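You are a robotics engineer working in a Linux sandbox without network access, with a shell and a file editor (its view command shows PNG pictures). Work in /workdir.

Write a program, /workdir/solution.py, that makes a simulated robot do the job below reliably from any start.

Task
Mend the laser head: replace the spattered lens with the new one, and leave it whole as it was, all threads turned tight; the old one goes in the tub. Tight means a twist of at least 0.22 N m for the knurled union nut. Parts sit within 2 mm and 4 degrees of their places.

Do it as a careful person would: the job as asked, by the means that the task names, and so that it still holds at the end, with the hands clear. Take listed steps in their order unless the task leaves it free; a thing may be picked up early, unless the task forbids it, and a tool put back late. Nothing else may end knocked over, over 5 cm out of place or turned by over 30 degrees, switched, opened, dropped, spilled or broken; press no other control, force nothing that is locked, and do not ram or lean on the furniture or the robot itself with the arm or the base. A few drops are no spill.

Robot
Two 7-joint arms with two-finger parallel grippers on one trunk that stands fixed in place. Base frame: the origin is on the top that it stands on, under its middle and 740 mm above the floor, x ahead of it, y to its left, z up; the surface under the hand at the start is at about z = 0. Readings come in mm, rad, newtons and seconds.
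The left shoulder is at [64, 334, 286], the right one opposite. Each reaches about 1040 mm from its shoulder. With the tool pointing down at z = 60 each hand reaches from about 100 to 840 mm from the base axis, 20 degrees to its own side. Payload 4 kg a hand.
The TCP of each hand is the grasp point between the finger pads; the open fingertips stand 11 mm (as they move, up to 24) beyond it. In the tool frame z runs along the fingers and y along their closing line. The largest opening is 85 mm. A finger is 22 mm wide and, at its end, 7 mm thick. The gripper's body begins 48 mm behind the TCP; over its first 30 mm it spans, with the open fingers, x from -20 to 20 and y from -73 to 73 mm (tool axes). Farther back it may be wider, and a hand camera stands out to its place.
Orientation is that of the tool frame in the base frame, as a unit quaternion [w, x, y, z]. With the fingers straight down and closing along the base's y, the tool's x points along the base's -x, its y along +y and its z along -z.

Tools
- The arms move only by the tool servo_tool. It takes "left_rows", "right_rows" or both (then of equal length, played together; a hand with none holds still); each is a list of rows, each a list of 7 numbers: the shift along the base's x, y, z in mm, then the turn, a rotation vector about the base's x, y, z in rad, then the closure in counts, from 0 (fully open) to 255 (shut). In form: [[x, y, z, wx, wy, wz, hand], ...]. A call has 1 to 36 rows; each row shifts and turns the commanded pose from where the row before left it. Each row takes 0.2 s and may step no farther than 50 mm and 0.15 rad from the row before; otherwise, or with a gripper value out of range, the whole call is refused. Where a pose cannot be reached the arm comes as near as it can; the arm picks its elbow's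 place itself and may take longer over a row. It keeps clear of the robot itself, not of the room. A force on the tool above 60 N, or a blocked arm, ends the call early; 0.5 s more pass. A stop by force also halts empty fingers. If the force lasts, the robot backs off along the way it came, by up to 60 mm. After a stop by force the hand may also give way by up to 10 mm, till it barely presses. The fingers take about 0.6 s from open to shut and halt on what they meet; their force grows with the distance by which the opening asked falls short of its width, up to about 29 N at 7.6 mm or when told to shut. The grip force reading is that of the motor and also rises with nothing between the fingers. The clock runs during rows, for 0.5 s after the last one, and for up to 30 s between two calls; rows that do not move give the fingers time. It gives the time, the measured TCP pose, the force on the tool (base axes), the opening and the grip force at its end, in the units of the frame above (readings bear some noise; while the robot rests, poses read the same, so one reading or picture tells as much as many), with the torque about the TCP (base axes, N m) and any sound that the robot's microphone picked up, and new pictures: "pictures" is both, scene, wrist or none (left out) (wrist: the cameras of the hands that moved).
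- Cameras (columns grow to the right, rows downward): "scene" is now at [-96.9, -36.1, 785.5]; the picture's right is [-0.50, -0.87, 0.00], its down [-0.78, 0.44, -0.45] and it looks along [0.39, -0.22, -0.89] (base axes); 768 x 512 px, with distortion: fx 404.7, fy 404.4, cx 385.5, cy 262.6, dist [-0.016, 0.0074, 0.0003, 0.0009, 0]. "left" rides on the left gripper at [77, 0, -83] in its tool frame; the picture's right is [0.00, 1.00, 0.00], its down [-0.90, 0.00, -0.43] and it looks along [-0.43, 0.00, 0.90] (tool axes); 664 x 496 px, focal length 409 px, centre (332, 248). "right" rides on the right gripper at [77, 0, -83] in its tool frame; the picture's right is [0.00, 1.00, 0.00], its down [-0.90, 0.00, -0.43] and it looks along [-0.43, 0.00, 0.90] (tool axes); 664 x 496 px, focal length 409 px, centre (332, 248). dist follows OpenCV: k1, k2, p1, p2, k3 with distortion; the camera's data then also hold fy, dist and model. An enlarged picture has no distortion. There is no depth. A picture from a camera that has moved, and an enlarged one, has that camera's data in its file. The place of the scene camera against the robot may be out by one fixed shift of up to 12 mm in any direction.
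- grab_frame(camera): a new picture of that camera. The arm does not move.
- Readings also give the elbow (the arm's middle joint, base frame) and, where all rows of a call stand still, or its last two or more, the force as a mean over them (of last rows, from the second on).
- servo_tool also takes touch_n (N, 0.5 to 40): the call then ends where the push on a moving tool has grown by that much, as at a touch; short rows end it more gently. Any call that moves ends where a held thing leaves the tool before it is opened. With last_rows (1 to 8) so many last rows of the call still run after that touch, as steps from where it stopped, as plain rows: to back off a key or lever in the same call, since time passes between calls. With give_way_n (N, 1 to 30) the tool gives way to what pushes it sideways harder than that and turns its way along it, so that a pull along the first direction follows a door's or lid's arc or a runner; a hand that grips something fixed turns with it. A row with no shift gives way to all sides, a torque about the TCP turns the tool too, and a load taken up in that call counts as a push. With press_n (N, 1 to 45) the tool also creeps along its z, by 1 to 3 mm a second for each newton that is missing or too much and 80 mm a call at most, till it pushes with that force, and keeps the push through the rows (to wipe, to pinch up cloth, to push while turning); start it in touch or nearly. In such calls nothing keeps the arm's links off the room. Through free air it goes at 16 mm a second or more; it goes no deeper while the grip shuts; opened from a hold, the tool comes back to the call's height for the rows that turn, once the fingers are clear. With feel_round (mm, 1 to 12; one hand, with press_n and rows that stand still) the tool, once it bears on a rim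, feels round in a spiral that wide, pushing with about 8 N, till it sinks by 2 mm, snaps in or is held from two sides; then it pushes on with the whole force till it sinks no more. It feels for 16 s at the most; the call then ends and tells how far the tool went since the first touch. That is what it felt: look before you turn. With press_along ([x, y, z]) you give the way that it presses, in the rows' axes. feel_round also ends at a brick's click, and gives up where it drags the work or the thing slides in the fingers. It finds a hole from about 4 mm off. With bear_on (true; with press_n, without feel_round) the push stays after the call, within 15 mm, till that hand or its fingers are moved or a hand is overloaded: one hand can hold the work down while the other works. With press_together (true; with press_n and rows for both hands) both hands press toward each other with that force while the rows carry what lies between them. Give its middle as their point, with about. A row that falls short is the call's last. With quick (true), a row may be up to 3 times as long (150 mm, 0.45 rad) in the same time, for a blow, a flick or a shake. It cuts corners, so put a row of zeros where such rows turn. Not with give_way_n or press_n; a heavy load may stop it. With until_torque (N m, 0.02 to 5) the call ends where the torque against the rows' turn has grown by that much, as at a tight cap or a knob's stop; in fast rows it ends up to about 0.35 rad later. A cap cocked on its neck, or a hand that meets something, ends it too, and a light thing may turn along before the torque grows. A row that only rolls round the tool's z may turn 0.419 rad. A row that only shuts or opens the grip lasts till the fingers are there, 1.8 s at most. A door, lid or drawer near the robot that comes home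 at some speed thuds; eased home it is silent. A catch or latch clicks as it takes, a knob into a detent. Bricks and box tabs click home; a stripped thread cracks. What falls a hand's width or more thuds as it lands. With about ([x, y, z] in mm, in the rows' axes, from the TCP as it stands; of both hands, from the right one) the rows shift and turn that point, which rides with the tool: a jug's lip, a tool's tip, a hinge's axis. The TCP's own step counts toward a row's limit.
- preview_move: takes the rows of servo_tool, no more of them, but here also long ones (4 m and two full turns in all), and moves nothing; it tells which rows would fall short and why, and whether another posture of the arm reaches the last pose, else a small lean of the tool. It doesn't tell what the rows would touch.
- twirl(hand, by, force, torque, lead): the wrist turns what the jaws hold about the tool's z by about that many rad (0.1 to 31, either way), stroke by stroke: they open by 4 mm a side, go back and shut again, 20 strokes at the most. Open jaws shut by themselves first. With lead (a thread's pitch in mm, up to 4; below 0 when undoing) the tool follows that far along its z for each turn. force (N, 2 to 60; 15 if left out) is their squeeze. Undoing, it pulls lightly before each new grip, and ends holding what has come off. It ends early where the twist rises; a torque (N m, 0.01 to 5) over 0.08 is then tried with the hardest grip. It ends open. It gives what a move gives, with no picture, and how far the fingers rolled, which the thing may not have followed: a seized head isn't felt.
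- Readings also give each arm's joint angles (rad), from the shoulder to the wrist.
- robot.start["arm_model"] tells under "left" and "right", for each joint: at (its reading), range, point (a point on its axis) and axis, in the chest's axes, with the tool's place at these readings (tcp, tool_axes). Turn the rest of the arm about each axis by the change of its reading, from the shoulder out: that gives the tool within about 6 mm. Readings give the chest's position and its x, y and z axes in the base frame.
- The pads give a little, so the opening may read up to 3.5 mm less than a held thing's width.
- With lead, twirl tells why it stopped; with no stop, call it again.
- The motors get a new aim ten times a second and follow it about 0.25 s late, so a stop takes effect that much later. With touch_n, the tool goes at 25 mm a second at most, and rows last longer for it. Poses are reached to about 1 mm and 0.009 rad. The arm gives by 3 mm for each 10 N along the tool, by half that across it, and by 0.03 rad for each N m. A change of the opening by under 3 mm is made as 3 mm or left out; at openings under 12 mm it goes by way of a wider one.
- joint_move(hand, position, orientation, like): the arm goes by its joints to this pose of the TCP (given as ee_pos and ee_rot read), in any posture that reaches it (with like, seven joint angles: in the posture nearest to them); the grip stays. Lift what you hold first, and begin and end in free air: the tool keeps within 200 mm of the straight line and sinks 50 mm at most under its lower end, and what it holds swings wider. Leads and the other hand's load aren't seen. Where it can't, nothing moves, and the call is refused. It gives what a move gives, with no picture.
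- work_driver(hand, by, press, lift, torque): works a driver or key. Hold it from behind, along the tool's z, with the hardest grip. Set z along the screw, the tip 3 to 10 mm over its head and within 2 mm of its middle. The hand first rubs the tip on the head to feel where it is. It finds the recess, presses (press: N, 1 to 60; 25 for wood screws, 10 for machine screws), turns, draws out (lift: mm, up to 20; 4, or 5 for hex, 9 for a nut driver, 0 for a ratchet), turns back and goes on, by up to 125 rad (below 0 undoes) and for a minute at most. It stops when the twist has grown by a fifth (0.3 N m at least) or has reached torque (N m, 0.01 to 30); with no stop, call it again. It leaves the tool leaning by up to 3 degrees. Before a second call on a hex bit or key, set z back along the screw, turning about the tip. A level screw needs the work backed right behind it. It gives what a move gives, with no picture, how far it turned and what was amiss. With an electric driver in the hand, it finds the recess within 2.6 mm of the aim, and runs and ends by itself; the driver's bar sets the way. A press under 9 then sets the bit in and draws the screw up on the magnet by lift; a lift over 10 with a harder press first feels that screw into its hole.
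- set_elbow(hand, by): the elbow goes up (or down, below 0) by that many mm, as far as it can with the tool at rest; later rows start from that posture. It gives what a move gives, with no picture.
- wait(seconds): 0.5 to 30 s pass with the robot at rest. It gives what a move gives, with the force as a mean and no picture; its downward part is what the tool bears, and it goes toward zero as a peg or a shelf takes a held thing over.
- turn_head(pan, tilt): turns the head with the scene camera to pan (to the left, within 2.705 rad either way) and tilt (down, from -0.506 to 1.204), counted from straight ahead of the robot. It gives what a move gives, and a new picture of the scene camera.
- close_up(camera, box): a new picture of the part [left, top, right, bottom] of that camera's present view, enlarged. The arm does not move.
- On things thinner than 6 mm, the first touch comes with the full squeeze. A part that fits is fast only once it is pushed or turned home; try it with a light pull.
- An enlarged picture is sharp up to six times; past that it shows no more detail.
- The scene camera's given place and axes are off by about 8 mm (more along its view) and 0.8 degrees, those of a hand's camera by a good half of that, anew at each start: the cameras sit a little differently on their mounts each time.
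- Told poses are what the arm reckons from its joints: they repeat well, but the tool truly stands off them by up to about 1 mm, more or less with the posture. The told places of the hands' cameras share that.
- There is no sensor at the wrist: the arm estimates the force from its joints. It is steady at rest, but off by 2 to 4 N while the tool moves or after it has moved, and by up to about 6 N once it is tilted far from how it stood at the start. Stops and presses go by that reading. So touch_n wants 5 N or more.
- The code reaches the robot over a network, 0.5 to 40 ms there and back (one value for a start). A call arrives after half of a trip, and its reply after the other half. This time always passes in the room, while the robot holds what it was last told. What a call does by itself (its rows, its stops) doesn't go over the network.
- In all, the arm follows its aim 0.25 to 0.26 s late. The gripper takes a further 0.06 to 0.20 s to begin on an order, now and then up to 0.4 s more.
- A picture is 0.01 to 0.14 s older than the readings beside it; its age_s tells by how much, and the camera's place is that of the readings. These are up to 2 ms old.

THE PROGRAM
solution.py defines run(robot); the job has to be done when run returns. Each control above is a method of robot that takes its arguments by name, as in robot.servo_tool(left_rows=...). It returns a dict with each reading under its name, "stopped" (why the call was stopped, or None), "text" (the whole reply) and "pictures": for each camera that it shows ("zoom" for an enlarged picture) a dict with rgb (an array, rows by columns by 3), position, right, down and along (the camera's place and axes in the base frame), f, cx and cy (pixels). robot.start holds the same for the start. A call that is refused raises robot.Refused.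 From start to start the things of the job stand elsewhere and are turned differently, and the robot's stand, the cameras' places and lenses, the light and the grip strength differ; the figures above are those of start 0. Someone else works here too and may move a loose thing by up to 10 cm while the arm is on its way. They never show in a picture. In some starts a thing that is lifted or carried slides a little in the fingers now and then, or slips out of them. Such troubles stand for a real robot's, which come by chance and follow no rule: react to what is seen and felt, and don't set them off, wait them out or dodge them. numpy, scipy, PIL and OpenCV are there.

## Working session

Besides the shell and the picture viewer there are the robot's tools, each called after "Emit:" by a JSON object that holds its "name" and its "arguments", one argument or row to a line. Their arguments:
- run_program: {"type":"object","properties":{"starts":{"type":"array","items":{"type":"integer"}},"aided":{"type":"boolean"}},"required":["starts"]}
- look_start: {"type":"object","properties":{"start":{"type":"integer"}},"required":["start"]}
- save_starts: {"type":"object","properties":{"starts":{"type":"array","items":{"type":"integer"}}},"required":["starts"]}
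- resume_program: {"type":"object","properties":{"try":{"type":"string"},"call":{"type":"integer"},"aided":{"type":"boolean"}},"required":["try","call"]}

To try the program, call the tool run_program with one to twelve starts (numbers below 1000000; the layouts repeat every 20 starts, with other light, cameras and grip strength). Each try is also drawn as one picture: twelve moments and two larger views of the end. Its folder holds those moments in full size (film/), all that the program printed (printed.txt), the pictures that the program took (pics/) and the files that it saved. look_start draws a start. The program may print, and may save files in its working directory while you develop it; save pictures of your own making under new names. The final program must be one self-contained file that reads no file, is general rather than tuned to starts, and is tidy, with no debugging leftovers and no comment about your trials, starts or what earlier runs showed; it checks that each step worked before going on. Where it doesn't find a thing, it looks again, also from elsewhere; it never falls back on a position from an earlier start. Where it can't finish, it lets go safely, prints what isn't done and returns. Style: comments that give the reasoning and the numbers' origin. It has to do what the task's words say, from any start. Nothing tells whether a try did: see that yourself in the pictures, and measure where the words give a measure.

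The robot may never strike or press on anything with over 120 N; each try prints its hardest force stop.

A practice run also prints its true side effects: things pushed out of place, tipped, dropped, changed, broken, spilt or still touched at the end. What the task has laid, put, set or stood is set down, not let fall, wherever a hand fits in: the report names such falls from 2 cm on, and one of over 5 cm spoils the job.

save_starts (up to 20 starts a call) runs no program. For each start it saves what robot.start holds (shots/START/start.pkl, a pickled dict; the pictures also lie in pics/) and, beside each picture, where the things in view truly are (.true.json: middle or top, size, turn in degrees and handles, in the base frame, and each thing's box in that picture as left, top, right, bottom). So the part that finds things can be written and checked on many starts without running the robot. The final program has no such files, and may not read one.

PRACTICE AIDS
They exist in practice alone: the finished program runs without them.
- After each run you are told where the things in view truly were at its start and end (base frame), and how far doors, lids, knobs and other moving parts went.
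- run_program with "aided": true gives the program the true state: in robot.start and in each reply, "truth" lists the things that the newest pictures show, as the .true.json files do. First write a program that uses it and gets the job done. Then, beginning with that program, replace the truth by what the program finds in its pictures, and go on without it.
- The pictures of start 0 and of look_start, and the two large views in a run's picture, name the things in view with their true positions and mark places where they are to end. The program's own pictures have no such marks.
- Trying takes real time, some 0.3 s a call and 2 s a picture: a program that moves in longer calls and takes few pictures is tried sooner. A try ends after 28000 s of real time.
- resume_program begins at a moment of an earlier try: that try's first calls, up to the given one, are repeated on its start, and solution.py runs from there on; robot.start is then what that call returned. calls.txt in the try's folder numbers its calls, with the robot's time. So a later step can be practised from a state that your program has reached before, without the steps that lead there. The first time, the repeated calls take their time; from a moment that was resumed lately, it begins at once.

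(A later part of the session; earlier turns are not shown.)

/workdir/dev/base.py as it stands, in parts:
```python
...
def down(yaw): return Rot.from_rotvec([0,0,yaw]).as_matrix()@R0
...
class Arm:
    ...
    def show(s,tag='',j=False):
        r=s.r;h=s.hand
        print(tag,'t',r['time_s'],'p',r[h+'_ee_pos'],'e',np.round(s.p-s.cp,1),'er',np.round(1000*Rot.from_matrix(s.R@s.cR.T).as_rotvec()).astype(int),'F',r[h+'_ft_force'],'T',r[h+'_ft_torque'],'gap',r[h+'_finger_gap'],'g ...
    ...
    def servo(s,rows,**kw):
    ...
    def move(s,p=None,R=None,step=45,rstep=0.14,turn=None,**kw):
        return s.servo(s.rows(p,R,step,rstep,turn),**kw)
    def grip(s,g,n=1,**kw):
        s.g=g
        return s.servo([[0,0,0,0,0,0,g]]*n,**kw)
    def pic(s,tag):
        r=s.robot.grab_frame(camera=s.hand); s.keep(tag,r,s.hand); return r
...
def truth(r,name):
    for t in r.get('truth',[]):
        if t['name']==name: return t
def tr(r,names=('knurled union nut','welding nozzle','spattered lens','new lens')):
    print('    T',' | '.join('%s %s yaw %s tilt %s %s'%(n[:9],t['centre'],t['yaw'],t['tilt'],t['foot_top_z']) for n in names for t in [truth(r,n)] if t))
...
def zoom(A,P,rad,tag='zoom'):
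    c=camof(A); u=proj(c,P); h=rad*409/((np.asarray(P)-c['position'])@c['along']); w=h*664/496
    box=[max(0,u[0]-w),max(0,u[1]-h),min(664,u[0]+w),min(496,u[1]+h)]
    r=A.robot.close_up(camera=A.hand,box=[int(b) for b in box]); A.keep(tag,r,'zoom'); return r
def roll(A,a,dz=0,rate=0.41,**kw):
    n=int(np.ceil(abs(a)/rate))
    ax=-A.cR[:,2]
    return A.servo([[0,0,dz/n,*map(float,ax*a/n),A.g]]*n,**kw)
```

Emit:
{"name": "run_program", "arguments": {
  "starts": [0,1,7,12],
  "aided": true
}}

```text
start 0: the program ran to its end; ended at 35 s after 34 calls; force stops 0; side effects: none; picture: runs/007_start0/film.png
truly, at the start (base frame, mm): new lens middle [458.0, -84.0, 8.0], turned 133.0 degrees; welding nozzle middle [275.0, -100.0, 150.0], turned -90.0 degrees; knurled union nut middle [275.0, -100.0, 114.0], turned -90.0 degrees; used tub top [275.0, -285.0, 4.0], turned -90.0 degrees; tub middle [275.0, -285.0, 16.0], turned -90.0 degrees; laser head leaflet middle [618.0, -176.0, 133.0], turned -92.0 degrees
truly, at the end (base frame, mm): new lens middle [458.0, -84.0, 8.0], turned 133.0 degrees; welding nozzle middle [275.0, -100.0, 150.0], turned -90.0 degrees; knurled union nut middle [275.0, -100.0, 114.0], turned -90.0 degrees; used tub top [275.0, -285.0, 4.0], turned -90.0 degrees; optics pad middle [270.0, 70.0, 3.0], turned -90.0 degrees; tub middle [275.0, -285.0, 16.0], turned -90.0 degrees; laser head leaflet middle [618.0, -176.0, 133.0], turned -92.0 degrees
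-1.0, 0.2, 0.2] T [-0.02, -0.08, 0.06] gap 85.1 gf 0.1 j7 [0.799, 0.202, -0.014, 2.114, 0.002, 0.827, -0.817] [123.0, -272.9, 698.1] 
[0.3, 0, 0] t 23.8 p [275.4, -100.1, 175.2] e [ 0.1 -0.1  0.2] er [ 2  2 -2] F [-0.7, 0.4, 0.2] T [-0.04, 0.01, 0.13] gap 85.1 gf 0.1 j7 -0.819  
[0.3, 0, 0] t 24.5 p [275.4, -100.1, 175.2] e [-0.2 -0.1  0.2] er [ 2  2 -2] F [-0.6, 0.3, 0.3] T [-0.01, 0.03, 0.14] gap 85.1 gf 0.1 j7 -0.819  
[0.3, 0, 0] t 25.2 p [276.5, -100.8, 175.3] e [ 0.6 -0.8  0.3] er [ 2  2 -2] F [-0.9, 0.6, 0.2] T [-0.07, 0.0, 0.09] gap 85.1 gf 0.1 j7 -0.813  
[0.3, 0, 0] t 26.0 p [276.4, -100.8, 175.2] e [ 0.2 -0.8  0.2] er [ 2  2 -2] F [-1.0, 0.7, 0.2] T [-0.07, -0.02, 0.09] gap 85.1 gf 0.1 j7 -0.815  
[-0.3, 0, 0] t 26.7 p [276.4, -100.7, 175.2] e [ 0.5 -0.7  0.2] er [ 2  2 -2] F [-1.0, 0.6, 0.2] T [-0.06, -0.02, 0.08] gap 85.1 gf 0.1 j7 -0.815  
[-0.3, 0, 0] t 27.4 p [276.4, -100.7, 175.2] e [ 0.8 -0.7  0.2] er [ 2  2 -2] F [-1.0, 0.5, 0.2] T [-0.05, -0.02, 0.09] gap 85.1 gf 0.1 j7 -0.815  
[-0.3, 0, 0] t 28.1 p [275.3, -100.4, 175.0] e [ 0.  -0.4  0. ] er [ 2  2 -2] F [-2.1, -0.9, 0.6] T [0.15, -0.15, -0.05] gap 85.1 gf 0.0 j7 -0.819  
[0, 0.5, 0] t 28.8 p [275.4, -100.3, 175.1] e [ 0.1 -0.8  0.1] er [ 2  2 -2] F [-1.9, -0.8, 0.7] T [0.13, -0.15, -0.04] gap 85.1 gf 0.1 j7 -0.819  
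[0, 0.5, 0] t 29.5 p [276.1, -99.4, 175.1] e [ 0.8 -0.4  0.1] er [ 2  2 -2] F [-0.7, -1.4, 0.3] T [0.11, 0.06, -0.13] gap 85.1 gf 0.0 j7 -0.819  
[0, -0.5, 0] t 30.2 p [276.0, -99.5, 175.0] e [0.7 0.  0. ] er [ 2  2 -2] F [-0.5, -1.5, 0.4] T [0.11, 0.1, -0.12] gap 85.1 gf 0.1 j7 -0.819  
[0, 0, 0] t 30.9 p [276.0, -99.5, 175.1] e [0.7 0.  0.1] er [ 2  2 -2] F [-0.6, -1.4, 0.4] T [0.09, 0.09, -0.13] gap 85.1 gf 0.1 j7 -0.819  
[0, 0, 0] t 31.7 p [276.0, -99.5, 175.1] e [0.7 0.  0.1] er [ 2  2 -2] F [-0.5, -1.4, 0.4] T [0.1, 0.08, -0.11] gap 85.1 gf 0.0 j7 -0.819  
[0, 0, -5] t 32.4 p [275.6, -100.1, 169.8] e [ 0.3 -0.6 -0.2] er [ 2  2 -2] F [-1.1, -0.1, 0.9] T [0.02, -0.03, -0.09] gap 85.1 gf 0.2 j7 -0.819  
[0, 0, -5] t 33.1 p [275.9, -99.9, 164.3] e [ 0.6 -0.4 -0.7] er [ 2  2 -2] F [1.2, -1.3, 0.0] T [0.2, 0.23, -0.01] gap 85.1 gf 0.0 j7 -0.819  
[0, 0, 5] t 33.8 p [275.4, -100.1, 169.8] e [ 0.1 -0.6 -0.2] er [ 2  0 -2] F [0.4, -0.9, -0.5] T [0.04, 0.15, 0.02] gap 85.1 gf 0.1 j7 -0.819  
[0, 0, 5] t 34.5 p [275.4, -100.1, 174.9] e [ 0.1 -0.6 -0.1] er [ 2  2 -2] F [0.9, 0.3, -2.0] T [0.11, 0.19, -0.26] gap 85.1 gf 0.0 j7 -0.819  
end 1798130242.3831024 53.09040307998657

start 1: the program ran to its end; ended at 30 s after 34 calls; force stops 0; side effects: none; picture: runs/007_start1/film.png
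truly, at the start (base frame, mm): new lens middle [216.0, 90.0, 13.0], turned -174.0 degrees; welding nozzle middle [275.0, 50.0, 150.0], turned -90.0 degrees; knurled union nut middle [275.0, 50.0, 114.0], turned -90.0 degrees; used tub top [275.0, -135.0, 4.0], turned -90.0 degrees; laser head leaflet middle [574.0, 91.0, 133.0], turned -76.0 degrees; tub middle [275.0, -135.0, 16.0], turned -90.0 degrees
truly, at the end (base frame, mm): new lens middle [216.0, 90.0, 13.0], turned -174.0 degrees; welding nozzle middle [275.0, 50.0, 150.0], turned -90.0 degrees; knurled union nut middle [275.0, 50.0, 114.0], turned -90.0 degrees; used tub top [275.0, -135.0, 4.0], turned -90.0 degrees; optics pad middle [270.0, 220.0, 3.0], turned -90.0 degrees; tub middle [275.0, -135.0, 16.0], turned -90.0 degrees; laser head leaflet middle [574.0, 91.0, 133.0], turned -76.0 degrees
, 1.714] [170.0, 265.0, 687.0] 
[0.3, 0, 0] t 19.6 p [270.9, 51.4, 174.0] e [-4.4  1.4 -1. ] er [   -3    11 -2816] F [-0.4, -0.3, 0.1] T [0.0, -0.1, 0.11] gap 85.1 gf 0.1 j7 1.714  
[0.3, 0, 0] t 20.3 p [270.9, 51.4, 174.1] e [-4.7  1.4 -0.9] er [   -3    11 -2816] F [-0.4, -0.2, 0.0] T [-0.01, -0.09, 0.12] gap 85.1 gf 0.0 j7 1.714  
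[0.3, 0, 0] t 21.0 p [272.2, 51.0, 174.1] e [-3.7  1.  -0.9] er [   -3    11 -2816] F [0.0, 0.1, -0.3] T [-0.01, 0.01, 0.17] gap 85.1 gf 0.1 j7 1.716  
[0.3, 0, 0] t 21.7 p [272.1, 51.0, 174.1] e [-4.1  1.  -0.9] er [   -3    11 -2816] F [0.0, 0.1, -0.3] T [0.0, 0.01, 0.17] gap 85.1 gf 0.1 j7 1.716  
[-0.3, 0, 0] t 22.4 p [272.1, 51.0, 174.1] e [-3.8  1.  -0.9] er [   -3    11 -2816] F [0.0, 0.1, -0.3] T [-0.01, 0.01, 0.17] gap 85.1 gf 0.0 j7 1.716  
[-0.3, 0, 0] t 23.2 p [272.1, 51.0, 174.1] e [-3.5  1.  -0.9] er [   -3    11 -2816] F [0.0, 0.1, -0.3] T [0.0, 0.02, 0.18] gap 85.1 gf 0.1 j7 1.716  
[-0.3, 0, 0] t 23.9 p [270.7, 51.4, 174.0] e [-4.6  1.4 -1. ] er [   -3    11 -2816] F [-0.5, -0.1, -0.4] T [-0.01, 0.01, 0.2] gap 85.1 gf 0.0 j7 1.714  
[0, 0.5, 0] t 24.6 p [270.8, 51.4, 174.1] e [-4.5  0.9 -0.9] er [   -3    11 -2816] F [-0.4, -0.1, -0.5] T [-0.01, 0.01, 0.21] gap 85.1 gf 0.1 j7 1.714  
[0, 0.5, 0] t 25.3 p [271.1, 52.2, 174.1] e [-4.2  1.2 -0.9] er [   -3    11 -2816] F [-0.1, -0.3, -0.4] T [0.04, 0.0, 0.15] gap 85.1 gf 0.1 j7 1.717  
[0, -0.5, 0] t 26.0 p [271.2, 52.1, 174.1] e [-4.1  1.6 -0.9] er [   -3    11 -2816] F [-0.1, -0.4, -0.3] T [0.06, -0.01, 0.16] gap 85.1 gf 0.0 j7 1.717  
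[0, 0, 0] t 26.7 p [271.1, 52.1, 174.1] e [-4.2  1.6 -0.9] er [   -3    11 -2816] F [0.0, -0.3, -0.3] T [0.06, 0.0, 0.15] gap 85.1 gf 0.0 j7 1.717  
[0, 0, 0] t 27.4 p [271.2, 52.1, 174.1] e [-4.1  1.6 -0.9] er [   -3    11 -2816] F [0.0, -0.3, -0.4] T [0.05, -0.01, 0.16] gap 85.1 gf 0.1 j7 1.717  
[0, 0, -5] t 28.2 p [271.7, 51.2, 168.8] e [-3.6  0.7 -1.2] er [   -3    11 -2816] F [-0.1, -0.3, 0.3] T [0.04, 0.05, 0.21] gap 85.1 gf 0.1 j7 1.709  
[0, 0, -5] t 28.9 p [271.1, 51.2, 164.5] e [-4.2  0.7 -0.5] er [   -3    11 -2816] F [-0.4, -0.9, 0.7] T [0.11, 0.03, 0.16] gap 85.1 gf 0.0 j7 1.703  
[0, 0, 5] t 29.6 p [271.2, 51.5, 169.2] e [-4.1  1.  -0.8] er [   -3    11 -2816] F [-0.4, 0.2, 0.3] T [0.0, 0.15, 0.04] gap 85.1 gf 0.0 j7 1.709  
[0, 0, 5] t 30.3 p [270.9, 51.7, 174.3] e [-4.4  1.2 -0.7] er [   -3    11 -2816] F [0.0, 0.5, -0.2] T [-0.09, 0.07, -0.01] gap 85.1 gf 0.0 j7 1.714  
end 1798130238.9173322 47.31620788574219

start 7: the program ran to its end; ended at 37 s after 34 calls; force stops 0; side effects: none; picture: runs/007_start7/film.png
truly, at the start (base frame, mm): new lens middle [88.0, 59.0, 8.0], turned 79.0 degrees; welding nozzle middle [225.0, 100.0, 150.0], turned -90.0 degrees; knurled union nut middle [225.0, 100.0, 114.0], turned -90.0 degrees; used tub top [225.0, -85.0, 4.0], turned -90.0 degrees; laser head leaflet middle [428.0, 220.0, 133.0], turned -95.0 degrees; tub middle [225.0, -85.0, 16.0], turned -90.0 degrees
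truly, at the end (base frame, mm): new lens middle [88.0, 59.0, 8.0], turned 79.0 degrees; welding nozzle middle [225.0, 100.0, 150.0], turned -90.0 degrees; knurled union nut middle [225.0, 100.0, 114.0], turned -90.0 degrees; used tub top [225.0, -85.0, 4.0], turned -90.0 degrees; optics pad middle [220.0, 270.0, 3.0], turned -90.0 degrees; laser head leaflet middle [428.0, 220.0, 133.0], turned -95.0 degrees; tub middle [225.0, -85.0, 16.0], turned -90.0 degrees
326.9, 705.0] 
low t 25.4 p [224.3, 100.2, 174.3] e [-0.7  0.2 -0.7] er [2 2 2] F [1.4, 0.0, 0.0] T [0.13, 0.17, 0.03] gap 85.3 gf 0.0 j7 [1.063, 0.134, 0.133, 2.206, -0.026, 0.805, -0.916] [93.0, 283.2, 703.0] 
[0.3, 0, 0] t 26.2 p [224.5, 100.5, 174.3] e [-0.8  0.5 -0.7] er [0 0 0] F [1.6, 0.0, 0.2] T [0.1, 0.19, 0.04] gap 85.3 gf 0.1 j7 -0.916  
[0.3, 0, 0] t 26.9 p [225.6, 100.4, 174.4] e [-0.   0.4 -0.6] er [0 0 2] F [1.3, 0.0, 0.3] T [0.07, 0.14, 0.02] gap 85.3 gf 0.0 j7 -0.913  
[0.3, 0, 0] t 27.6 p [225.6, 100.4, 174.3] e [-0.3  0.4 -0.7] er [0 2 2] F [1.4, -0.1, 0.2] T [0.08, 0.15, 0.02] gap 85.3 gf 0.0 j7 -0.913  
[0.3, 0, 0] t 28.3 p [225.6, 100.4, 174.4] e [-0.6  0.4 -0.6] er [0 0 2] F [1.3, -0.2, 0.3] T [0.09, 0.14, 0.02] gap 85.3 gf 0.0 j7 -0.913  
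[-0.3, 0, 0] t 29.1 p [225.6, 100.4, 174.4] e [-0.3  0.4 -0.6] er [0 0 2] F [1.2, 0.0, 0.2] T [0.07, 0.12, 0.02] gap 85.3 gf 0.1 j7 -0.913  
[-0.3, 0, 0] t 29.8 p [225.6, 100.4, 174.4] e [-0.   0.4 -0.6] er [0 0 2] F [1.3, -0.1, 0.1] T [0.07, 0.14, 0.02] gap 85.3 gf 0.1 j7 -0.913  
[-0.3, 0, 0] t 30.5 p [225.6, 100.4, 174.4] e [ 0.3  0.4 -0.6] er [0 0 2] F [1.4, 0.0, 0.2] T [0.08, 0.15, 0.02] gap 85.3 gf 0.1 j7 -0.913  
[0, 0.5, 0] t 31.2 p [225.6, 100.4, 174.4] e [ 0.3 -0.1 -0.6] er [0 0 2] F [1.4, -0.1, 0.3] T [0.08, 0.15, 0.02] gap 85.3 gf 0.0 j7 -0.913  
[0, 0.5, 0] t 32.0 p [225.0, 101.0, 174.3] e [-0.3  0.  -0.7] er [0 0 0] F [0.9, 0.0, 0.4] T [0.05, 0.04, 0.01] gap 85.3 gf 0.2 j7 -0.913  
[0, -0.5, 0] t 32.7 p [225.0, 101.0, 174.1] e [-0.3  0.5 -0.9] er [0 2 2] F [1.0, 0.2, 0.3] T [0.04, 0.06, 0.0] gap 85.3 gf 0.0 j7 -0.913  
[0, 0, 0] t 33.4 p [225.0, 101.0, 174.1] e [-0.3  0.5 -0.9] er [0 0 2] F [0.8, 0.2, 0.2] T [0.04, 0.04, 0.0] gap 85.3 gf 0.0 j7 -0.913  
[0, 0, 0] t 34.1 p [225.0, 101.0, 174.1] e [-0.3  0.5 -0.9] er [0 0 0] F [0.9, 0.0, 0.2] T [0.06, 0.05, 0.0] gap 85.3 gf 0.0 j7 -0.913  
[0, 0, -5] t 34.9 p [225.2, 100.6, 169.6] e [-0.1  0.1 -0.4] er [0 0 2] F [0.5, -0.2, 0.0] T [0.0, 0.0, 0.09] gap 85.3 gf 0.1 j7 -0.911  
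[0, 0, -5] t 35.6 p [225.3, 100.8, 164.2] e [ 0.   0.3 -0.8] er [2 2 0] F [0.3, -1.3, -0.4] T [0.27, 0.05, 0.04] gap 85.3 gf 0.0 j7 -0.908  
[0, 0, 5] t 36.3 p [225.1, 100.9, 169.9] e [-0.2  0.4 -0.1] er [-2  0  2] F [-0.6, -0.4, -1.2] T [0.14, -0.09, -0.17] gap 85.3 gf 0.2 j7 -0.911  
[0, 0, 5] t 37.0 p [225.0, 101.1, 174.7] e [-0.3  0.6 -0.3] er [0 2 2] F [-0.9, -0.2, -1.0] T [0.07, -0.18, -0.16] gap 85.3 gf 0.1 j7 -0.915  
end 1798130246.2446601 55.5559356212616

start 12: the program ran to its end; ended at 30 s after 34 calls; force stops 0; side effects: none; picture: runs/007_start12/film.png
truly, at the start (base frame, mm): new lens middle [191.0, -19.0, 14.0], turned -151.0 degrees; welding nozzle middle [225.0, 50.0, 150.0], turned -90.0 degrees; knurled union nut middle [225.0, 50.0, 114.0], turned -90.0 degrees; used tub top [225.0, -135.0, 4.0], turned -90.0 degrees; laser head leaflet middle [421.0, 113.0, 133.0], turned -97.0 degrees; optics pad middle [220.0, 220.0, 3.0], turned -90.0 degrees; tub middle [225.0, -135.0, 16.0], turned -90.0 degrees
truly, at the end (base frame, mm): new lens middle [191.0, -19.0, 14.0], turned -151.0 degrees; welding nozzle middle [225.0, 50.0, 150.0], turned -90.0 degrees; knurled union nut middle [225.0, 50.0, 114.0], turned -90.0 degrees; used tub top [225.0, -135.0, 4.0], turned -90.0 degrees; laser head leaflet middle [421.0, 113.0, 133.0], turned -97.0 degrees; optics pad middle [220.0, 220.0, 3.0], turned -90.0 degrees; tub middle [225.0, -135.0, 16.0], turned -90.0 degrees
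.415, -0.262, 1.813, 0.131, 0.935, 1.578] [158.9, -194.0, 672.2] 
[0.3, 0, 0] t 19.6 p [222.6, 48.1, 174.6] e [-2.7 -1.9 -0.4] er [  -3    6 2870] F [-1.0, -0.7, 1.1] T [0.0, -0.3, -0.04] gap 85.3 gf 0.1 j7 1.58  
[0.3, 0, 0] t 20.3 p [223.7, 48.3, 174.5] e [-1.9 -1.7 -0.5] er [  -3    6 2870] F [-0.8, -0.6, 0.6] T [-0.14, -0.23, 0.0] gap 85.3 gf 0.0 j7 1.581  
[0.3, 0, 0] t 21.0 p [223.6, 48.3, 174.4] e [-2.3 -1.7 -0.6] er [  -3    6 2870] F [-0.6, -0.8, 0.8] T [-0.11, -0.21, 0.0] gap 85.3 gf 0.1 j7 1.581  
[0.3, 0, 0] t 21.7 p [223.6, 48.3, 174.5] e [-2.6 -1.7 -0.5] er [  -3    6 2870] F [-0.6, -0.8, 0.7] T [-0.11, -0.21, -0.01] gap 85.3 gf 0.1 j7 1.581  
[-0.3, 0, 0] t 22.4 p [223.7, 48.3, 174.5] e [-2.2 -1.7 -0.5] er [  -3    6 2870] F [-0.6, -0.6, 0.6] T [-0.14, -0.2, 0.0] gap 85.3 gf 0.0 j7 1.581  
[-0.3, 0, 0] t 23.2 p [223.6, 48.3, 174.5] e [-2.  -1.7 -0.5] er [  -3    6 2870] F [-0.7, -0.7, 0.4] T [-0.12, -0.22, 0.0] gap 85.3 gf 0.0 j7 1.581  
[-0.3, 0, 0] t 23.9 p [223.6, 48.3, 174.5] e [-1.7 -1.7 -0.5] er [  -3    6 2870] F [-0.7, -0.8, 0.7] T [-0.1, -0.22, 0.0] gap 85.3 gf 0.0 j7 1.581  
[0, 0.5, 0] t 24.6 p [223.3, 49.5, 174.7] e [-2.  -1.  -0.3] er [  -3    6 2870] F [-0.9, -0.8, 0.9] T [-0.07, -0.24, 0.01] gap 85.3 gf 0.0 j7 1.578  
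[0, 0.5, 0] t 25.3 p [223.4, 49.4, 174.6] e [-1.9 -1.6 -0.4] er [  -3    6 2870] F [-0.7, -0.7, 1.1] T [-0.08, -0.22, 0.01] gap 85.3 gf 0.0 j7 1.578  
[0, -0.5, 0] t 26.1 p [223.4, 49.5, 174.6] e [-1.9 -1.  -0.4] er [  -3    6 2870] F [-0.7, -0.8, 1.2] T [-0.07, -0.22, 0.01] gap 85.3 gf 0.1 j7 1.578  
[0, 0, 0] t 26.8 p [223.4, 49.5, 174.6] e [-1.9 -1.  -0.4] er [  -3    6 2870] F [-0.8, -0.7, 1.0] T [-0.08, -0.24, 0.01] gap 85.3 gf 0.1 j7 1.578  
[0, 0, 0] t 27.5 p [223.4, 49.5, 174.6] e [-1.9 -1.  -0.4] er [  -3    6 2870] F [-0.9, -0.7, 1.1] T [-0.09, -0.25, 0.01] gap 85.3 gf 0.1 j7 1.578  
[0, 0, -5] t 28.2 p [223.3, 49.5, 170.0] e [-2. -1.  0.] er [  -3    6 2870] F [-0.2, -0.7, 1.0] T [0.0, -0.02, 0.06] gap 85.3 gf 0.1 j7 1.576  
[0, 0, -5] t 28.9 p [222.9, 48.5, 164.6] e [-2.4 -2.  -0.4] er [  -3    6 2870] F [-0.2, -0.1, 0.8] T [-0.02, -0.06, 0.03] gap 85.3 gf 0.0 j7 1.573  
[0, 0, 5] t 29.6 p [223.0, 48.9, 170.0] e [-2.3 -1.6  0. ] er [  -3    6 2870] F [-0.5, 0.1, 1.0] T [-0.13, -0.2, -0.11] gap 85.3 gf 0.0 j7 1.576  
[0, 0, 5] t 30.4 p [222.9, 49.0, 174.3] e [-2.4 -1.5 -0.7] er [   0    6 2870] F [-0.3, 0.6, 1.6] T [-0.15, -0.17, -0.16] gap 85.3 gf 0.1 j7 1.578  
end 1798130237.05786 47.73896050453186
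```

```bash
cd /workdir; for d in $(ls -d runs/* | tail -4); do grep -E "^(start|end)" $d/printed.txt; ls $d; done; cat $(ls -d runs/* | tail -1)/printed.txt
```

```text
start 1798130189.2926996
end 1798130242.3831024 53.09040307998657
calls.txt
film
film.png
log.pkl
pics
printed.txt
solution.py
start 1798130191.6011243
end 1798130238.9173322 47.31620788574219
calls.txt
film
film.png
log.pkl
pics
printed.txt
solution.py
start 1798130189.3188996
end 1798130237.05786 47.73896050453186
calls.txt
film
film.png
log.pkl
pics
printed.txt
solution.py
start 1798130190.6887248
end 1798130246.2446601 55.5559356212616
calls.txt
film
film.png
log.pkl
pics
printed.txt
solution.py
start 1798130190.6887248
B t 5.0 p [379.4, -399.7, 430.7] e [-0.6  0.3  0.7] er [4 2 0] F [-0.7, 1.6, -0.3] T [-0.4, 0.1, -0.01] gap 85.3 gf 0.1 j7 [-1.265, 0.543, -1.841, 1.403, 0.543, 1.852, 2.686] [111.0, -537.0, 649.0] 
A t 10.8 p [224.2, 100.0, 329.8] e [-0.8 -0.  -0.2] er [2 0 0] F [-0.8, 0.5, -0.2] T [0.02, -0.02, -0.04] gap 85.3 gf 0.0 j7 [2.154, 0.745, 2.192, 1.868, -0.592, 1.733, -3.06] [-86.0, 79.9, 592.1] 
yaw 1.00 t 13.4 p [224.7, 100.0, 219.5] e [-0.3 -0.  -0.5] er [ 2 -1 -1] F [-1.2, 1.1, 1.0] T [0.01, -0.16, 0.12] gap 85.3 gf 0.0 j7 [2.246, 0.49, 1.796, 2.143, -0.52, 1.171, -2.344] [-56.8, 162.8, 653.9] 
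yaw 2.57 t 15.8 p [224.4, 100.1, 219.4] e [-0.6  0.1 -0.6] er [-2  1 -2] F [-1.5, 0.8, 0.0] T [-0.07, -0.19, -0.08] gap 85.3 gf 0.2 j7 [2.065, 0.066, 1.204, 2.142, -0.079, 0.976, -1.388] [52.0, 296.0, 705.1] 
yaw 4.14 t 18.7 p [225.0, 99.7, 220.0] e [ 0.  -0.3  0. ] er [ 0  0 -3] F [-0.1, 1.1, 0.3] T [-0.13, -0.06, -0.02] gap 85.3 gf 0.1 j7 [1.173, 0.051, 0.241, 2.119, -0.016, 0.974, 0.079] [74.0, 311.2, 706.0] 
yaw 5.70 t 21.5 p [224.2, 99.8, 219.7] e [-0.8 -0.2 -0.3] er [-1 -2 -3] F [1.2, -0.3, 1.9] T [0.07, 0.25, -0.03] gap 85.3 gf 0.1 j7 [0.281, 0.091, -0.709, 2.1, 0.073, 0.97, 1.529] [95.1, 326.9, 705.0] 
low t 25.4 p [224.3, 100.2, 174.3] e [-0.7  0.2 -0.7] er [2 2 2] F [1.4, 0.0, 0.0] T [0.13, 0.17, 0.03] gap 85.3 gf 0.0 j7 [1.063, 0.134, 0.133, 2.206, -0.026, 0.805, -0.916] [93.0, 283.2, 703.0] 
[0.3, 0, 0] t 26.2 p [224.5, 100.5, 174.3] e [-0.8  0.5 -0.7] er [0 0 0] F [1.6, 0.0, 0.2] T [0.1, 0.19, 0.04] gap 85.3 gf 0.1 j7 -0.916  
[0.3, 0, 0] t 26.9 p [225.6, 100.4, 174.4] e [-0.   0.4 -0.6] er [0 0 2] F [1.3, 0.0, 0.3] T [0.07, 0.14, 0.02] gap 85.3 gf 0.0 j7 -0.913  
[0.3, 0, 0] t 27.6 p [225.6, 100.4, 174.3] e [-0.3  0.4 -0.7] er [0 2 2] F [1.4, -0.1, 0.2] T [0.08, 0.15, 0.02] gap 85.3 gf 0.0 j7 -0.913  
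[0.3, 0, 0] t 28.3 p [225.6, 100.4, 174.4] e [-0.6  0.4 -0.6] er [0 0 2] F [1.3, -0.2, 0.3] T [0.09, 0.14, 0.02] gap 85.3 gf 0.0 j7 -0.913  
[-0.3, 0, 0] t 29.1 p [225.6, 100.4, 174.4] e [-0.3  0.4 -0.6] er [0 0 2] F [1.2, 0.0, 0.2] T [0.07, 0.12, 0.02] gap 85.3 gf 0.1 j7 -0.913  
[-0.3, 0, 0] t 29.8 p [225.6, 100.4, 174.4] e [-0.   0.4 -0.6] er [0 0 2] F [1.3, -0.1, 0.1] T [0.07, 0.14, 0.02] gap 85.3 gf 0.1 j7 -0.913  
[-0.3, 0, 0] t 30.5 p [225.6, 100.4, 174.4] e [ 0.3  0.4 -0.6] er [0 0 2] F [1.4, 0.0, 0.2] T [0.08, 0.15, 0.02] gap 85.3 gf 0.1 j7 -0.913  
[0, 0.5, 0] t 31.2 p [225.6, 100.4, 174.4] e [ 0.3 -0.1 -0.6] er [0 0 2] F [1.4, -0.1, 0.3] T [0.08, 0.15, 0.02] gap 85.3 gf 0.0 j7 -0.913  
[0, 0.5, 0] t 32.0 p [225.0, 101.0, 174.3] e [-0.3  0.  -0.7] er [0 0 0] F [0.9, 0.0, 0.4] T [0.05, 0.04, 0.01] gap 85.3 gf 0.2 j7 -0.913  
[0, -0.5, 0] t 32.7 p [225.0, 101.0, 174.1] e [-0.3  0.5 -0.9] er [0 2 2] F [1.0, 0.2, 0.3] T [0.04, 0.06, 0.0] gap 85.3 gf 0.0 j7 -0.913  
[0, 0, 0] t 33.4 p [225.0, 101.0, 174.1] e [-0.3  0.5 -0.9] er [0 0 2] F [0.8, 0.2, 0.2] T [0.04, 0.04, 0.0] gap 85.3 gf 0.0 j7 -0.913  
[0, 0, 0] t 34.1 p [225.0, 101.0, 174.1] e [-0.3  0.5 -0.9] er [0 0 0] F [0.9, 0.0, 0.2] T [0.06, 0.05, 0.0] gap 85.3 gf 0.0 j7 -0.913  
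[0, 0, -5] t 34.9 p [225.2, 100.6, 169.6] e [-0.1  0.1 -0.4] er [0 0 2] F [0.5, -0.2, 0.0] T [0.0, 0.0, 0.09] gap 85.3 gf 0.1 j7 -0.911  
[0, 0, -5] t 35.6 p [225.3, 100.8, 164.2] e [ 0.   0.3 -0.8] er [2 2 0] F [0.3, -1.3, -0.4] T [0.27, 0.05, 0.04] gap 85.3 gf 0.0 j7 -0.908  
[0, 0, 5] t 36.3 p [225.1, 100.9, 169.9] e [-0.2  0.4 -0.1] er [-2  0  2] F [-0.6, -0.4, -1.2] T [0.14, -0.09, -0.17] gap 85.3 gf 0.2 j7 -0.911  
[0, 0, 5] t 37.0 p [225.0, 101.1, 174.7] e [-0.3  0.6 -0.3] er [0 2 2] F [-0.9, -0.2, -1.0] T [0.07, -0.18, -0.16] gap 85.3 gf 0.1 j7 -0.915  
end 1798130246.2446601 55.5559356212616
```

```bash
cd /workdir && for s in 0 1 12; do head -9 runs/007_start$s/printed.txt | sed 's/F \[.*gf [0-9.]*//' | tail -8; echo; done; cat runs/007_start1/calls.txt | head -20
```

```text
B t 5.1 p [380.3, 399.8, 429.9] e [ 0.3 -0.2 -0.1] er [-2  0  0]  j7 [-1.283, 0.513, -1.803, 1.403, 0.515, 1.829, 2.733] [103.9, 525.9, 656.0] 
A t 9.1 p [275.8, -100.1, 329.6] e [ 0.8 -0.1 -0.4] er [-2 -2  2]  j7 [1.847, 0.871, 2.185, 1.792, -0.712, 1.861, -2.829] [-14.1, -13.0, 553.0] 
yaw 1.00 t 12.1 p [275.5, -100.7, 220.1] e [ 0.5 -0.7  0.1] er [-1  2 -1]  j7 [1.984, 0.463, 1.609, 2.059, -0.506, 1.155, -2.292] [-7.0, -148.1, 660.2] 
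yaw 2.57 t 14.6 p [275.5, -100.5, 219.6] e [ 0.5 -0.5 -0.4] er [-4  1  0]  j7 [1.484, 0.143, 0.761, 2.047, -0.115, 0.997, -1.236] [73.1, -266.0, 701.9] 
yaw 4.14 t 17.2 p [275.5, -100.3, 219.7] e [ 0.5 -0.3 -0.3] er [-3 -4  3]  j7 [0.559, 0.14, -0.291, 2.023, 0.054, 0.984, 0.124] [111.1, -305.0, 703.0] 
yaw 5.70 t 19.7 p [275.7, -100.5, 219.7] e [ 0.7 -0.5 -0.3] er [4 1 3]  j7 [-0.239, 0.492, -1.447, 2.005, 0.545, 1.127, 1.117] [245.0, -386.0, 659.9] 
low t 23.1 p [275.6, -100.0, 175.6] e [0.6 0.  0.6] er [ 0  2 -2]  j7 [0.799, 0.202, -0.014, 2.114, 0.002, 0.827, -0.817] [123.0, -272.9, 698.1] 
[0.3, 0, 0] t 23.8 p [275.4, -100.1, 175.2] e [ 0.1 -0.1  0.2] er [ 2  2 -2]  j7 -0.819  

B t 5.5 p [380.0, -399.2, 430.8] e [0.  0.8 0.8] er [-2  0  0]  j7 [-1.269, 0.527, -1.82, 1.401, 0.531, 1.843, 2.709] [109.1, -531.0, 653.0] 
A t 7.0 p [274.8, 50.2, 330.3] e [-0.2  0.2  0.3] er [ 2  0 -2]  j7 [0.714, 0.117, -0.227, 1.663, 0.028, 1.367, 2.197] [100.0, 302.9, 704.0] 
yaw 1.00 t 9.5 p [274.7, 50.6, 220.5] e [-0.3  0.6  0.5] er [-3 -1 -2]  j7 [0.23, 0.318, -0.864, 1.906, 0.278, 1.04, 2.93] [185.0, 308.1, 687.0] 
yaw 2.57 t 12.8 p [273.7, 50.8, 219.5] e [-1.3  0.8 -0.5] er [ -3  -5 335]  j7 [0.229, 1.358, -2.183, 1.913, 1.126, 2.049, 3.06] [463.0, 252.0, 380.0] 
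yaw 4.14 t 14.3 p [272.1, 51.1, 219.5] e [-2.9  1.1 -0.5] er [  -6   -2 1896]  j7 [0.232, 1.358, -2.183, 1.916, 1.122, 2.049, 3.061] [462.8, 251.1, 379.9] 
yaw 5.70 t 15.8 p [271.1, 51.0, 219.6] e [-3.9  1.  -0.4] er [    7    -4 -2818]  j7 [0.232, 1.354, -2.182, 1.918, 1.121, 2.046, 3.051] [462.0, 251.1, 380.9] 
low t 18.8 p [270.6, 51.2, 173.7] e [-4.4  1.2 -1.3] er [   -6    11 -2818]  j7 [0.578, 0.314, -0.431, 1.998, 0.171, 0.873, 1.714] [170.0, 265.0, 687.0] 
[0.3, 0, 0] t 19.6 p [270.9, 51.4, 174.0] e [-4.4  1.4 -1. ] er [   -3    11 -2816]  j7 1.714  

B t 4.0 p [380.0, 400.6, 429.7] e [ 0.   0.6 -0.3] er [-4  0  0]  j7 [1.588, -0.29, 1.435, 1.456, 0.286, 1.723, 3.025] [72.8, 444.0, 691.0] 
A t 6.6 p [225.4, 49.6, 330.2] e [ 0.4 -0.4  0.2] er [ 0 -2  0]  j7 [0.52, 0.382, -0.932, 1.471, 0.307, 1.442, 1.684] [196.1, -260.8, 677.9] 
yaw 1.00 t 10.0 p [225.1, 49.7, 220.4] e [ 0.1 -0.3  0.4] er [ 1 -2 -1]  j7 [0.368, 0.724, -1.347, 1.714, 0.731, 1.316, 2.272] [318.9, -241.2, 604.9] 
yaw 2.57 t 12.7 p [224.6, 49.2, 220.2] e [-0.4 -0.8  0.2] er [  -2   -6 -280]  j7 [0.517, 1.356, -2.101, 1.719, 1.248, 2.051, 3.06] [423.9, -141.0, 381.2] 
yaw 4.14 t 14.2 p [223.6, 49.2, 220.2] e [-1.4 -0.8  0.2] er [    5     0 -1843]  j7 [0.515, 1.358, -2.103, 1.726, 1.248, 2.046, 3.061] [423.9, -141.0, 380.1] 
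yaw 5.70 t 15.8 p [222.5, 48.9, 220.2] e [-2.5 -1.1  0.2] er [  -4   -5 2871]  j7 [0.508, 1.346, -2.089, 1.728, 1.239, 2.028, 3.056] [424.1, -144.0, 385.0] 
low t 18.8 p [222.2, 49.1, 174.9] e [-2.8 -0.9 -0.1] er [  -3    9 2870]  j7 [0.974, 0.415, -0.262, 1.813, 0.131, 0.935, 1.578] [158.9, -194.0, 672.2] 
[0.3, 0, 0] t 19.6 p [222.6, 48.1, 174.6] e [-2.7 -1.9 -0.4] er [  -3    6 2870]  j7 1.58  

1 5.5 s servo_tool
2 7.0 s servo_tool
3 7.0 s grab_frame
4 8.4 s servo_tool
5 9.5 s servo_tool
6 9.5 s grab_frame
7 12.1 s servo_tool
8 12.8 s servo_tool
9 12.8 s grab_frame
10 13.6 s servo_tool
11 14.3 s servo_tool
12 14.3 s grab_frame
13 15.0 s servo_tool
14 15.8 s servo_tool
15 15.8 s grab_frame
16 18.1 s servo_tool
17 18.8 s servo_tool
18 18.9 s grab_frame
19 19.6 s servo_tool
20 20.3 s servo_tool
```

```bash
cd /workdir && cat >> dev/base.py <<'EOF'
import builtins
_out=open('out.txt','w')
def print(*a): builtins.print(*a,file=_out,flush=True)
def wrap(a): return (a+np.pi)%(2*np.pi)-np.pi
def azim(A,p):
    sy=334 if A.hand=='left' else -334
    return np.arctan2(p[1]-sy,p[0]-64)
def psi_now(A):
    x=A.cR[:,0]; a=np.arctan2(x[1],x[0])-azim(A,A.cp)
    j=A.r[A.hand+'_joint angles'][6]*(-1 if A.hand=='left' else 1)
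    return j+wrap(a-j)
def goto(A,p,psi=None,step=45,**kw):
    p=np.array(p,float)
    if psi is None: return A.move(p,step=step,**kw)
    turn=psi-psi_now(A)+wrap(azim(A,p)-azim(A,A.cp))
    Rt=down(azim(A,p)+psi-np.pi)
    d=p-A.cp
    n=max(1,int(np.ceil(max(np.linalg.norm(d)/step,abs(turn)/0.14))))
    from scipy.spatial.transform import Slerp
    res=Rot.from_matrix(Rot.from_rotvec([0,0,-turn]).as_matrix()@Rt@A.cR.T).as_rotvec()
    rows=[];Rp=A.cR
    for k in range(1,n+1):
        Rk=Rot.from_rotvec([0,0,turn*k/n]).as_matrix()@Rot.from_rotvec(res*k/n).as_matrix()@A.cR
        rows.append([*map(float,d/n),*map(float,Rot.from_matrix(Rk@Rp.T).as_rotvec()),A.g]); Rp=Rk
    return A.servo(rows,**kw)
def rollto(A,psi,**kw): return roll(A,psi-psi_now(A),**kw)
def counts(gap): return int(np.clip(round((85-gap)/85*255),0,255))
def ext(gap): return 11+57.15*(np.sqrt(1-(gap/114.3-0.1)**2)-0.765)
EOF
cat > dev/e6.py <<'EOF'
def run(robot):
    H=np.array(truth(robot.start,'welding nozzle')['centre'])*[1,1,0]; N=np.array(truth(robot.start,'new lens')['centre'])*[1,1,0]
    T=np.array(truth(robot.start,'used tub')['top'])*[1,1,0]
    Z=np.array([0,0,1.])
    side=1 if N[1]>0 else -1
    A=Arm(robot,'left' if side>0 else 'right'); B=Arm(robot,'right' if side>0 else 'left')
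    goto(B,[330,-side*540,430],psi_now(B)*0.7); B.show('B',True)
    goto(A,H+300*Z,2.4*np.sign(psi_now(A))); A.show('A',True); A.pic('cal')
    goto(A,H+215*Z); 
    for psi in (2.4,0.8,-0.8,-2.4):
        rollto(A,psi); A.show('cal',True); A.pic('cal')
    zoom(A,H+150*Z,50,'zcal')
    A.g=counts(64)
    goto(A,H+160*Z); goto(A,H+145.5*Z,step=5,touch_n=10); A.show('at')
    for k in range(8):
        A.grip(255); A.show('grip')
        r=roll(A,4.8,dz=1.15); A.show('turned'); 
        p0=A.p
        r=A.move(A.cp+4*Z,step=2); A.show('pull'); 
        if k>=4: r=A.pic('pull'); tr(r)
        if A.p[2]-p0[2]>3 and abs(A.r[A.hand+'_ft_force'][2])<4 and k>=4: break
        A.move(A.cp-4*Z)
        A.grip(counts(64)); A.show('open')
        rollto(A,-2.4,dz=145.8-A.cp[2]); A.show('back')
    r=goto(A,H+200*Z,step=6); A.show('up'); tr(A.pic('nut_held'))
    r=goto(A,H+256*Z,step=10); A.show('up'); tr(A.pic('nut_held'))
    P1=np.array([400,-200,0.]); P2=np.array([400,-330,0.])
    goto(A,P1+256*Z); A.pic('nut_held'); goto(A,P1+60*Z); A.pic('nut_held')
    goto(A,P1+35*Z,step=3,touch_n=6); A.show('nut down'); tr(A.pic('nut_down'))
    A.grip(counts(70)); goto(A,P1+100*Z); tr(A.pic('nut_bench')); zoom(A,P1+20*Z,45,'znut')
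    goto(A,P1+230*Z); goto(A,H+230*Z,0.); A.show('over nozzle'); tr(A.pic('nozzle_on'))
    goto(A,H+180*Z); A.pic('nozzle_on'); zoom(A,H+115*Z,35,'znozzle')
    A.grip(counts(40)); goto(A,H+158*Z,step=10); A.grip(255); A.show('nozzle grip'); tr(A.pic('nozzle_held'))
    goto(A,H+185*Z,step=6); A.show('up'); tr(A.pic('nozzle_held'))
    goto(A,H+215*Z); tr(A.pic('nozzle_held'))
    goto(A,P2+215*Z); goto(A,P2+62*Z); A.pic('nozzle_held')
    goto(A,P2+40*Z,step=3,touch_n=6); A.show('nozzle down'); tr(A.pic('nozzle_down'))
    A.grip(counts(50)); goto(A,P2+130*Z); tr(A.pic('nozzle_bench')); zoom(A,P2+30*Z,55,'znozzle')
    goto(A,P2+170*Z); goto(A,H+170*Z,0.); A.grip(counts(42))
    goto(A,H+145*Z); tr(A.pic('old')); zoom(A,H+105*Z,32,'zold')
    goto(A,H+120*Z,step=3,touch_n=6); A.show('neck touch')
    A.move(A.cp+2*Z); A.grip(255); A.show('old grip'); tr(A.pic('old_held'))
    goto(A,H+150*Z,step=5); A.show('up'); tr(A.pic('old_held'))
    goto(A,H+170*Z); goto(A,T+170*Z); A.pic('old_held'); goto(A,T+50*Z); A.pic('old_held')
    goto(A,T+20*Z,step=3,touch_n=6); A.show('tub down'); A.grip(counts(48)); goto(A,T+100*Z); tr(A.pic('tub')); zoom(A,T+10*Z,35,'zold')
    goto(A,T+170*Z); goto(A,H+170*Z,0.); goto(A,H+135*Z); A.pic('seat'); zoom(A,H+102*Z,32,'zseat')
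    goto(A,H+170*Z); goto(A,N+170*Z,-2.0); r=A.pic('new'); tr(r); N=np.array(truth(r,'new lens')['centre'])*[1,1,0]
    goto(A,N+60*Z); r=A.pic('new'); tr(r); zoom(A,N+8*Z,30,'znew'); N=np.array(truth(r,'new lens')['centre'])*[1,1,0]
    goto(A,N+31*Z,step=8,touch_n=8); A.grip(255); A.show('new grip'); tr(A.pic('new_held'))
    goto(A,N+170*Z); goto(A,H+170*Z,0.); tr(A.pic('new_held')); goto(A,H+145*Z); A.show('hover'); tr(A.pic('new_held'))
EOF
cat dev/base.py dev/e6.py > solution.py
```

```text
(no output)
```

Emit:
{"name": "run_program", "arguments": {
  "starts": [0],
  "aided": true
}}

```text
start 0: the program ran to its end; ended at 158 s after 128 calls; force stops 0; side effects: none; picture: runs/008_start0/film.png
truly, at the start (base frame, mm): new lens middle [458.0, -84.0, 8.0], turned 133.0 degrees; welding nozzle middle [275.0, -100.0, 150.0], turned -90.0 degrees; knurled union nut middle [275.0, -100.0, 114.0], turned -90.0 degrees; used tub top [275.0, -285.0, 4.0], turned -90.0 degrees; tub middle [275.0, -285.0, 16.0], turned -90.0 degrees; laser head leaflet middle [618.0, -176.0, 133.0], turned -92.0 degrees
truly, at the end (base frame, mm): new lens middle [458.0, -84.0, 8.0], turned 133.0 degrees; welding nozzle middle [400.0, -331.0, 42.0], turned -90.0 degrees; knurled union nut middle [400.0, -200.0, 18.0], turned 111.0 degrees; spattered lens middle [277.0, -286.0, 12.0], turned -85.0 degrees; used tub top [275.0, -285.0, 4.0], turned -90.0 degrees; optics pad middle [270.0, 70.0, 3.0], turned -90.0 degrees; tub middle [275.0, -285.0, 16.0], turned -90.0 degrees; laser head leaflet middle [618.0, -176.0, 133.0], turned -92.0 degrees
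```

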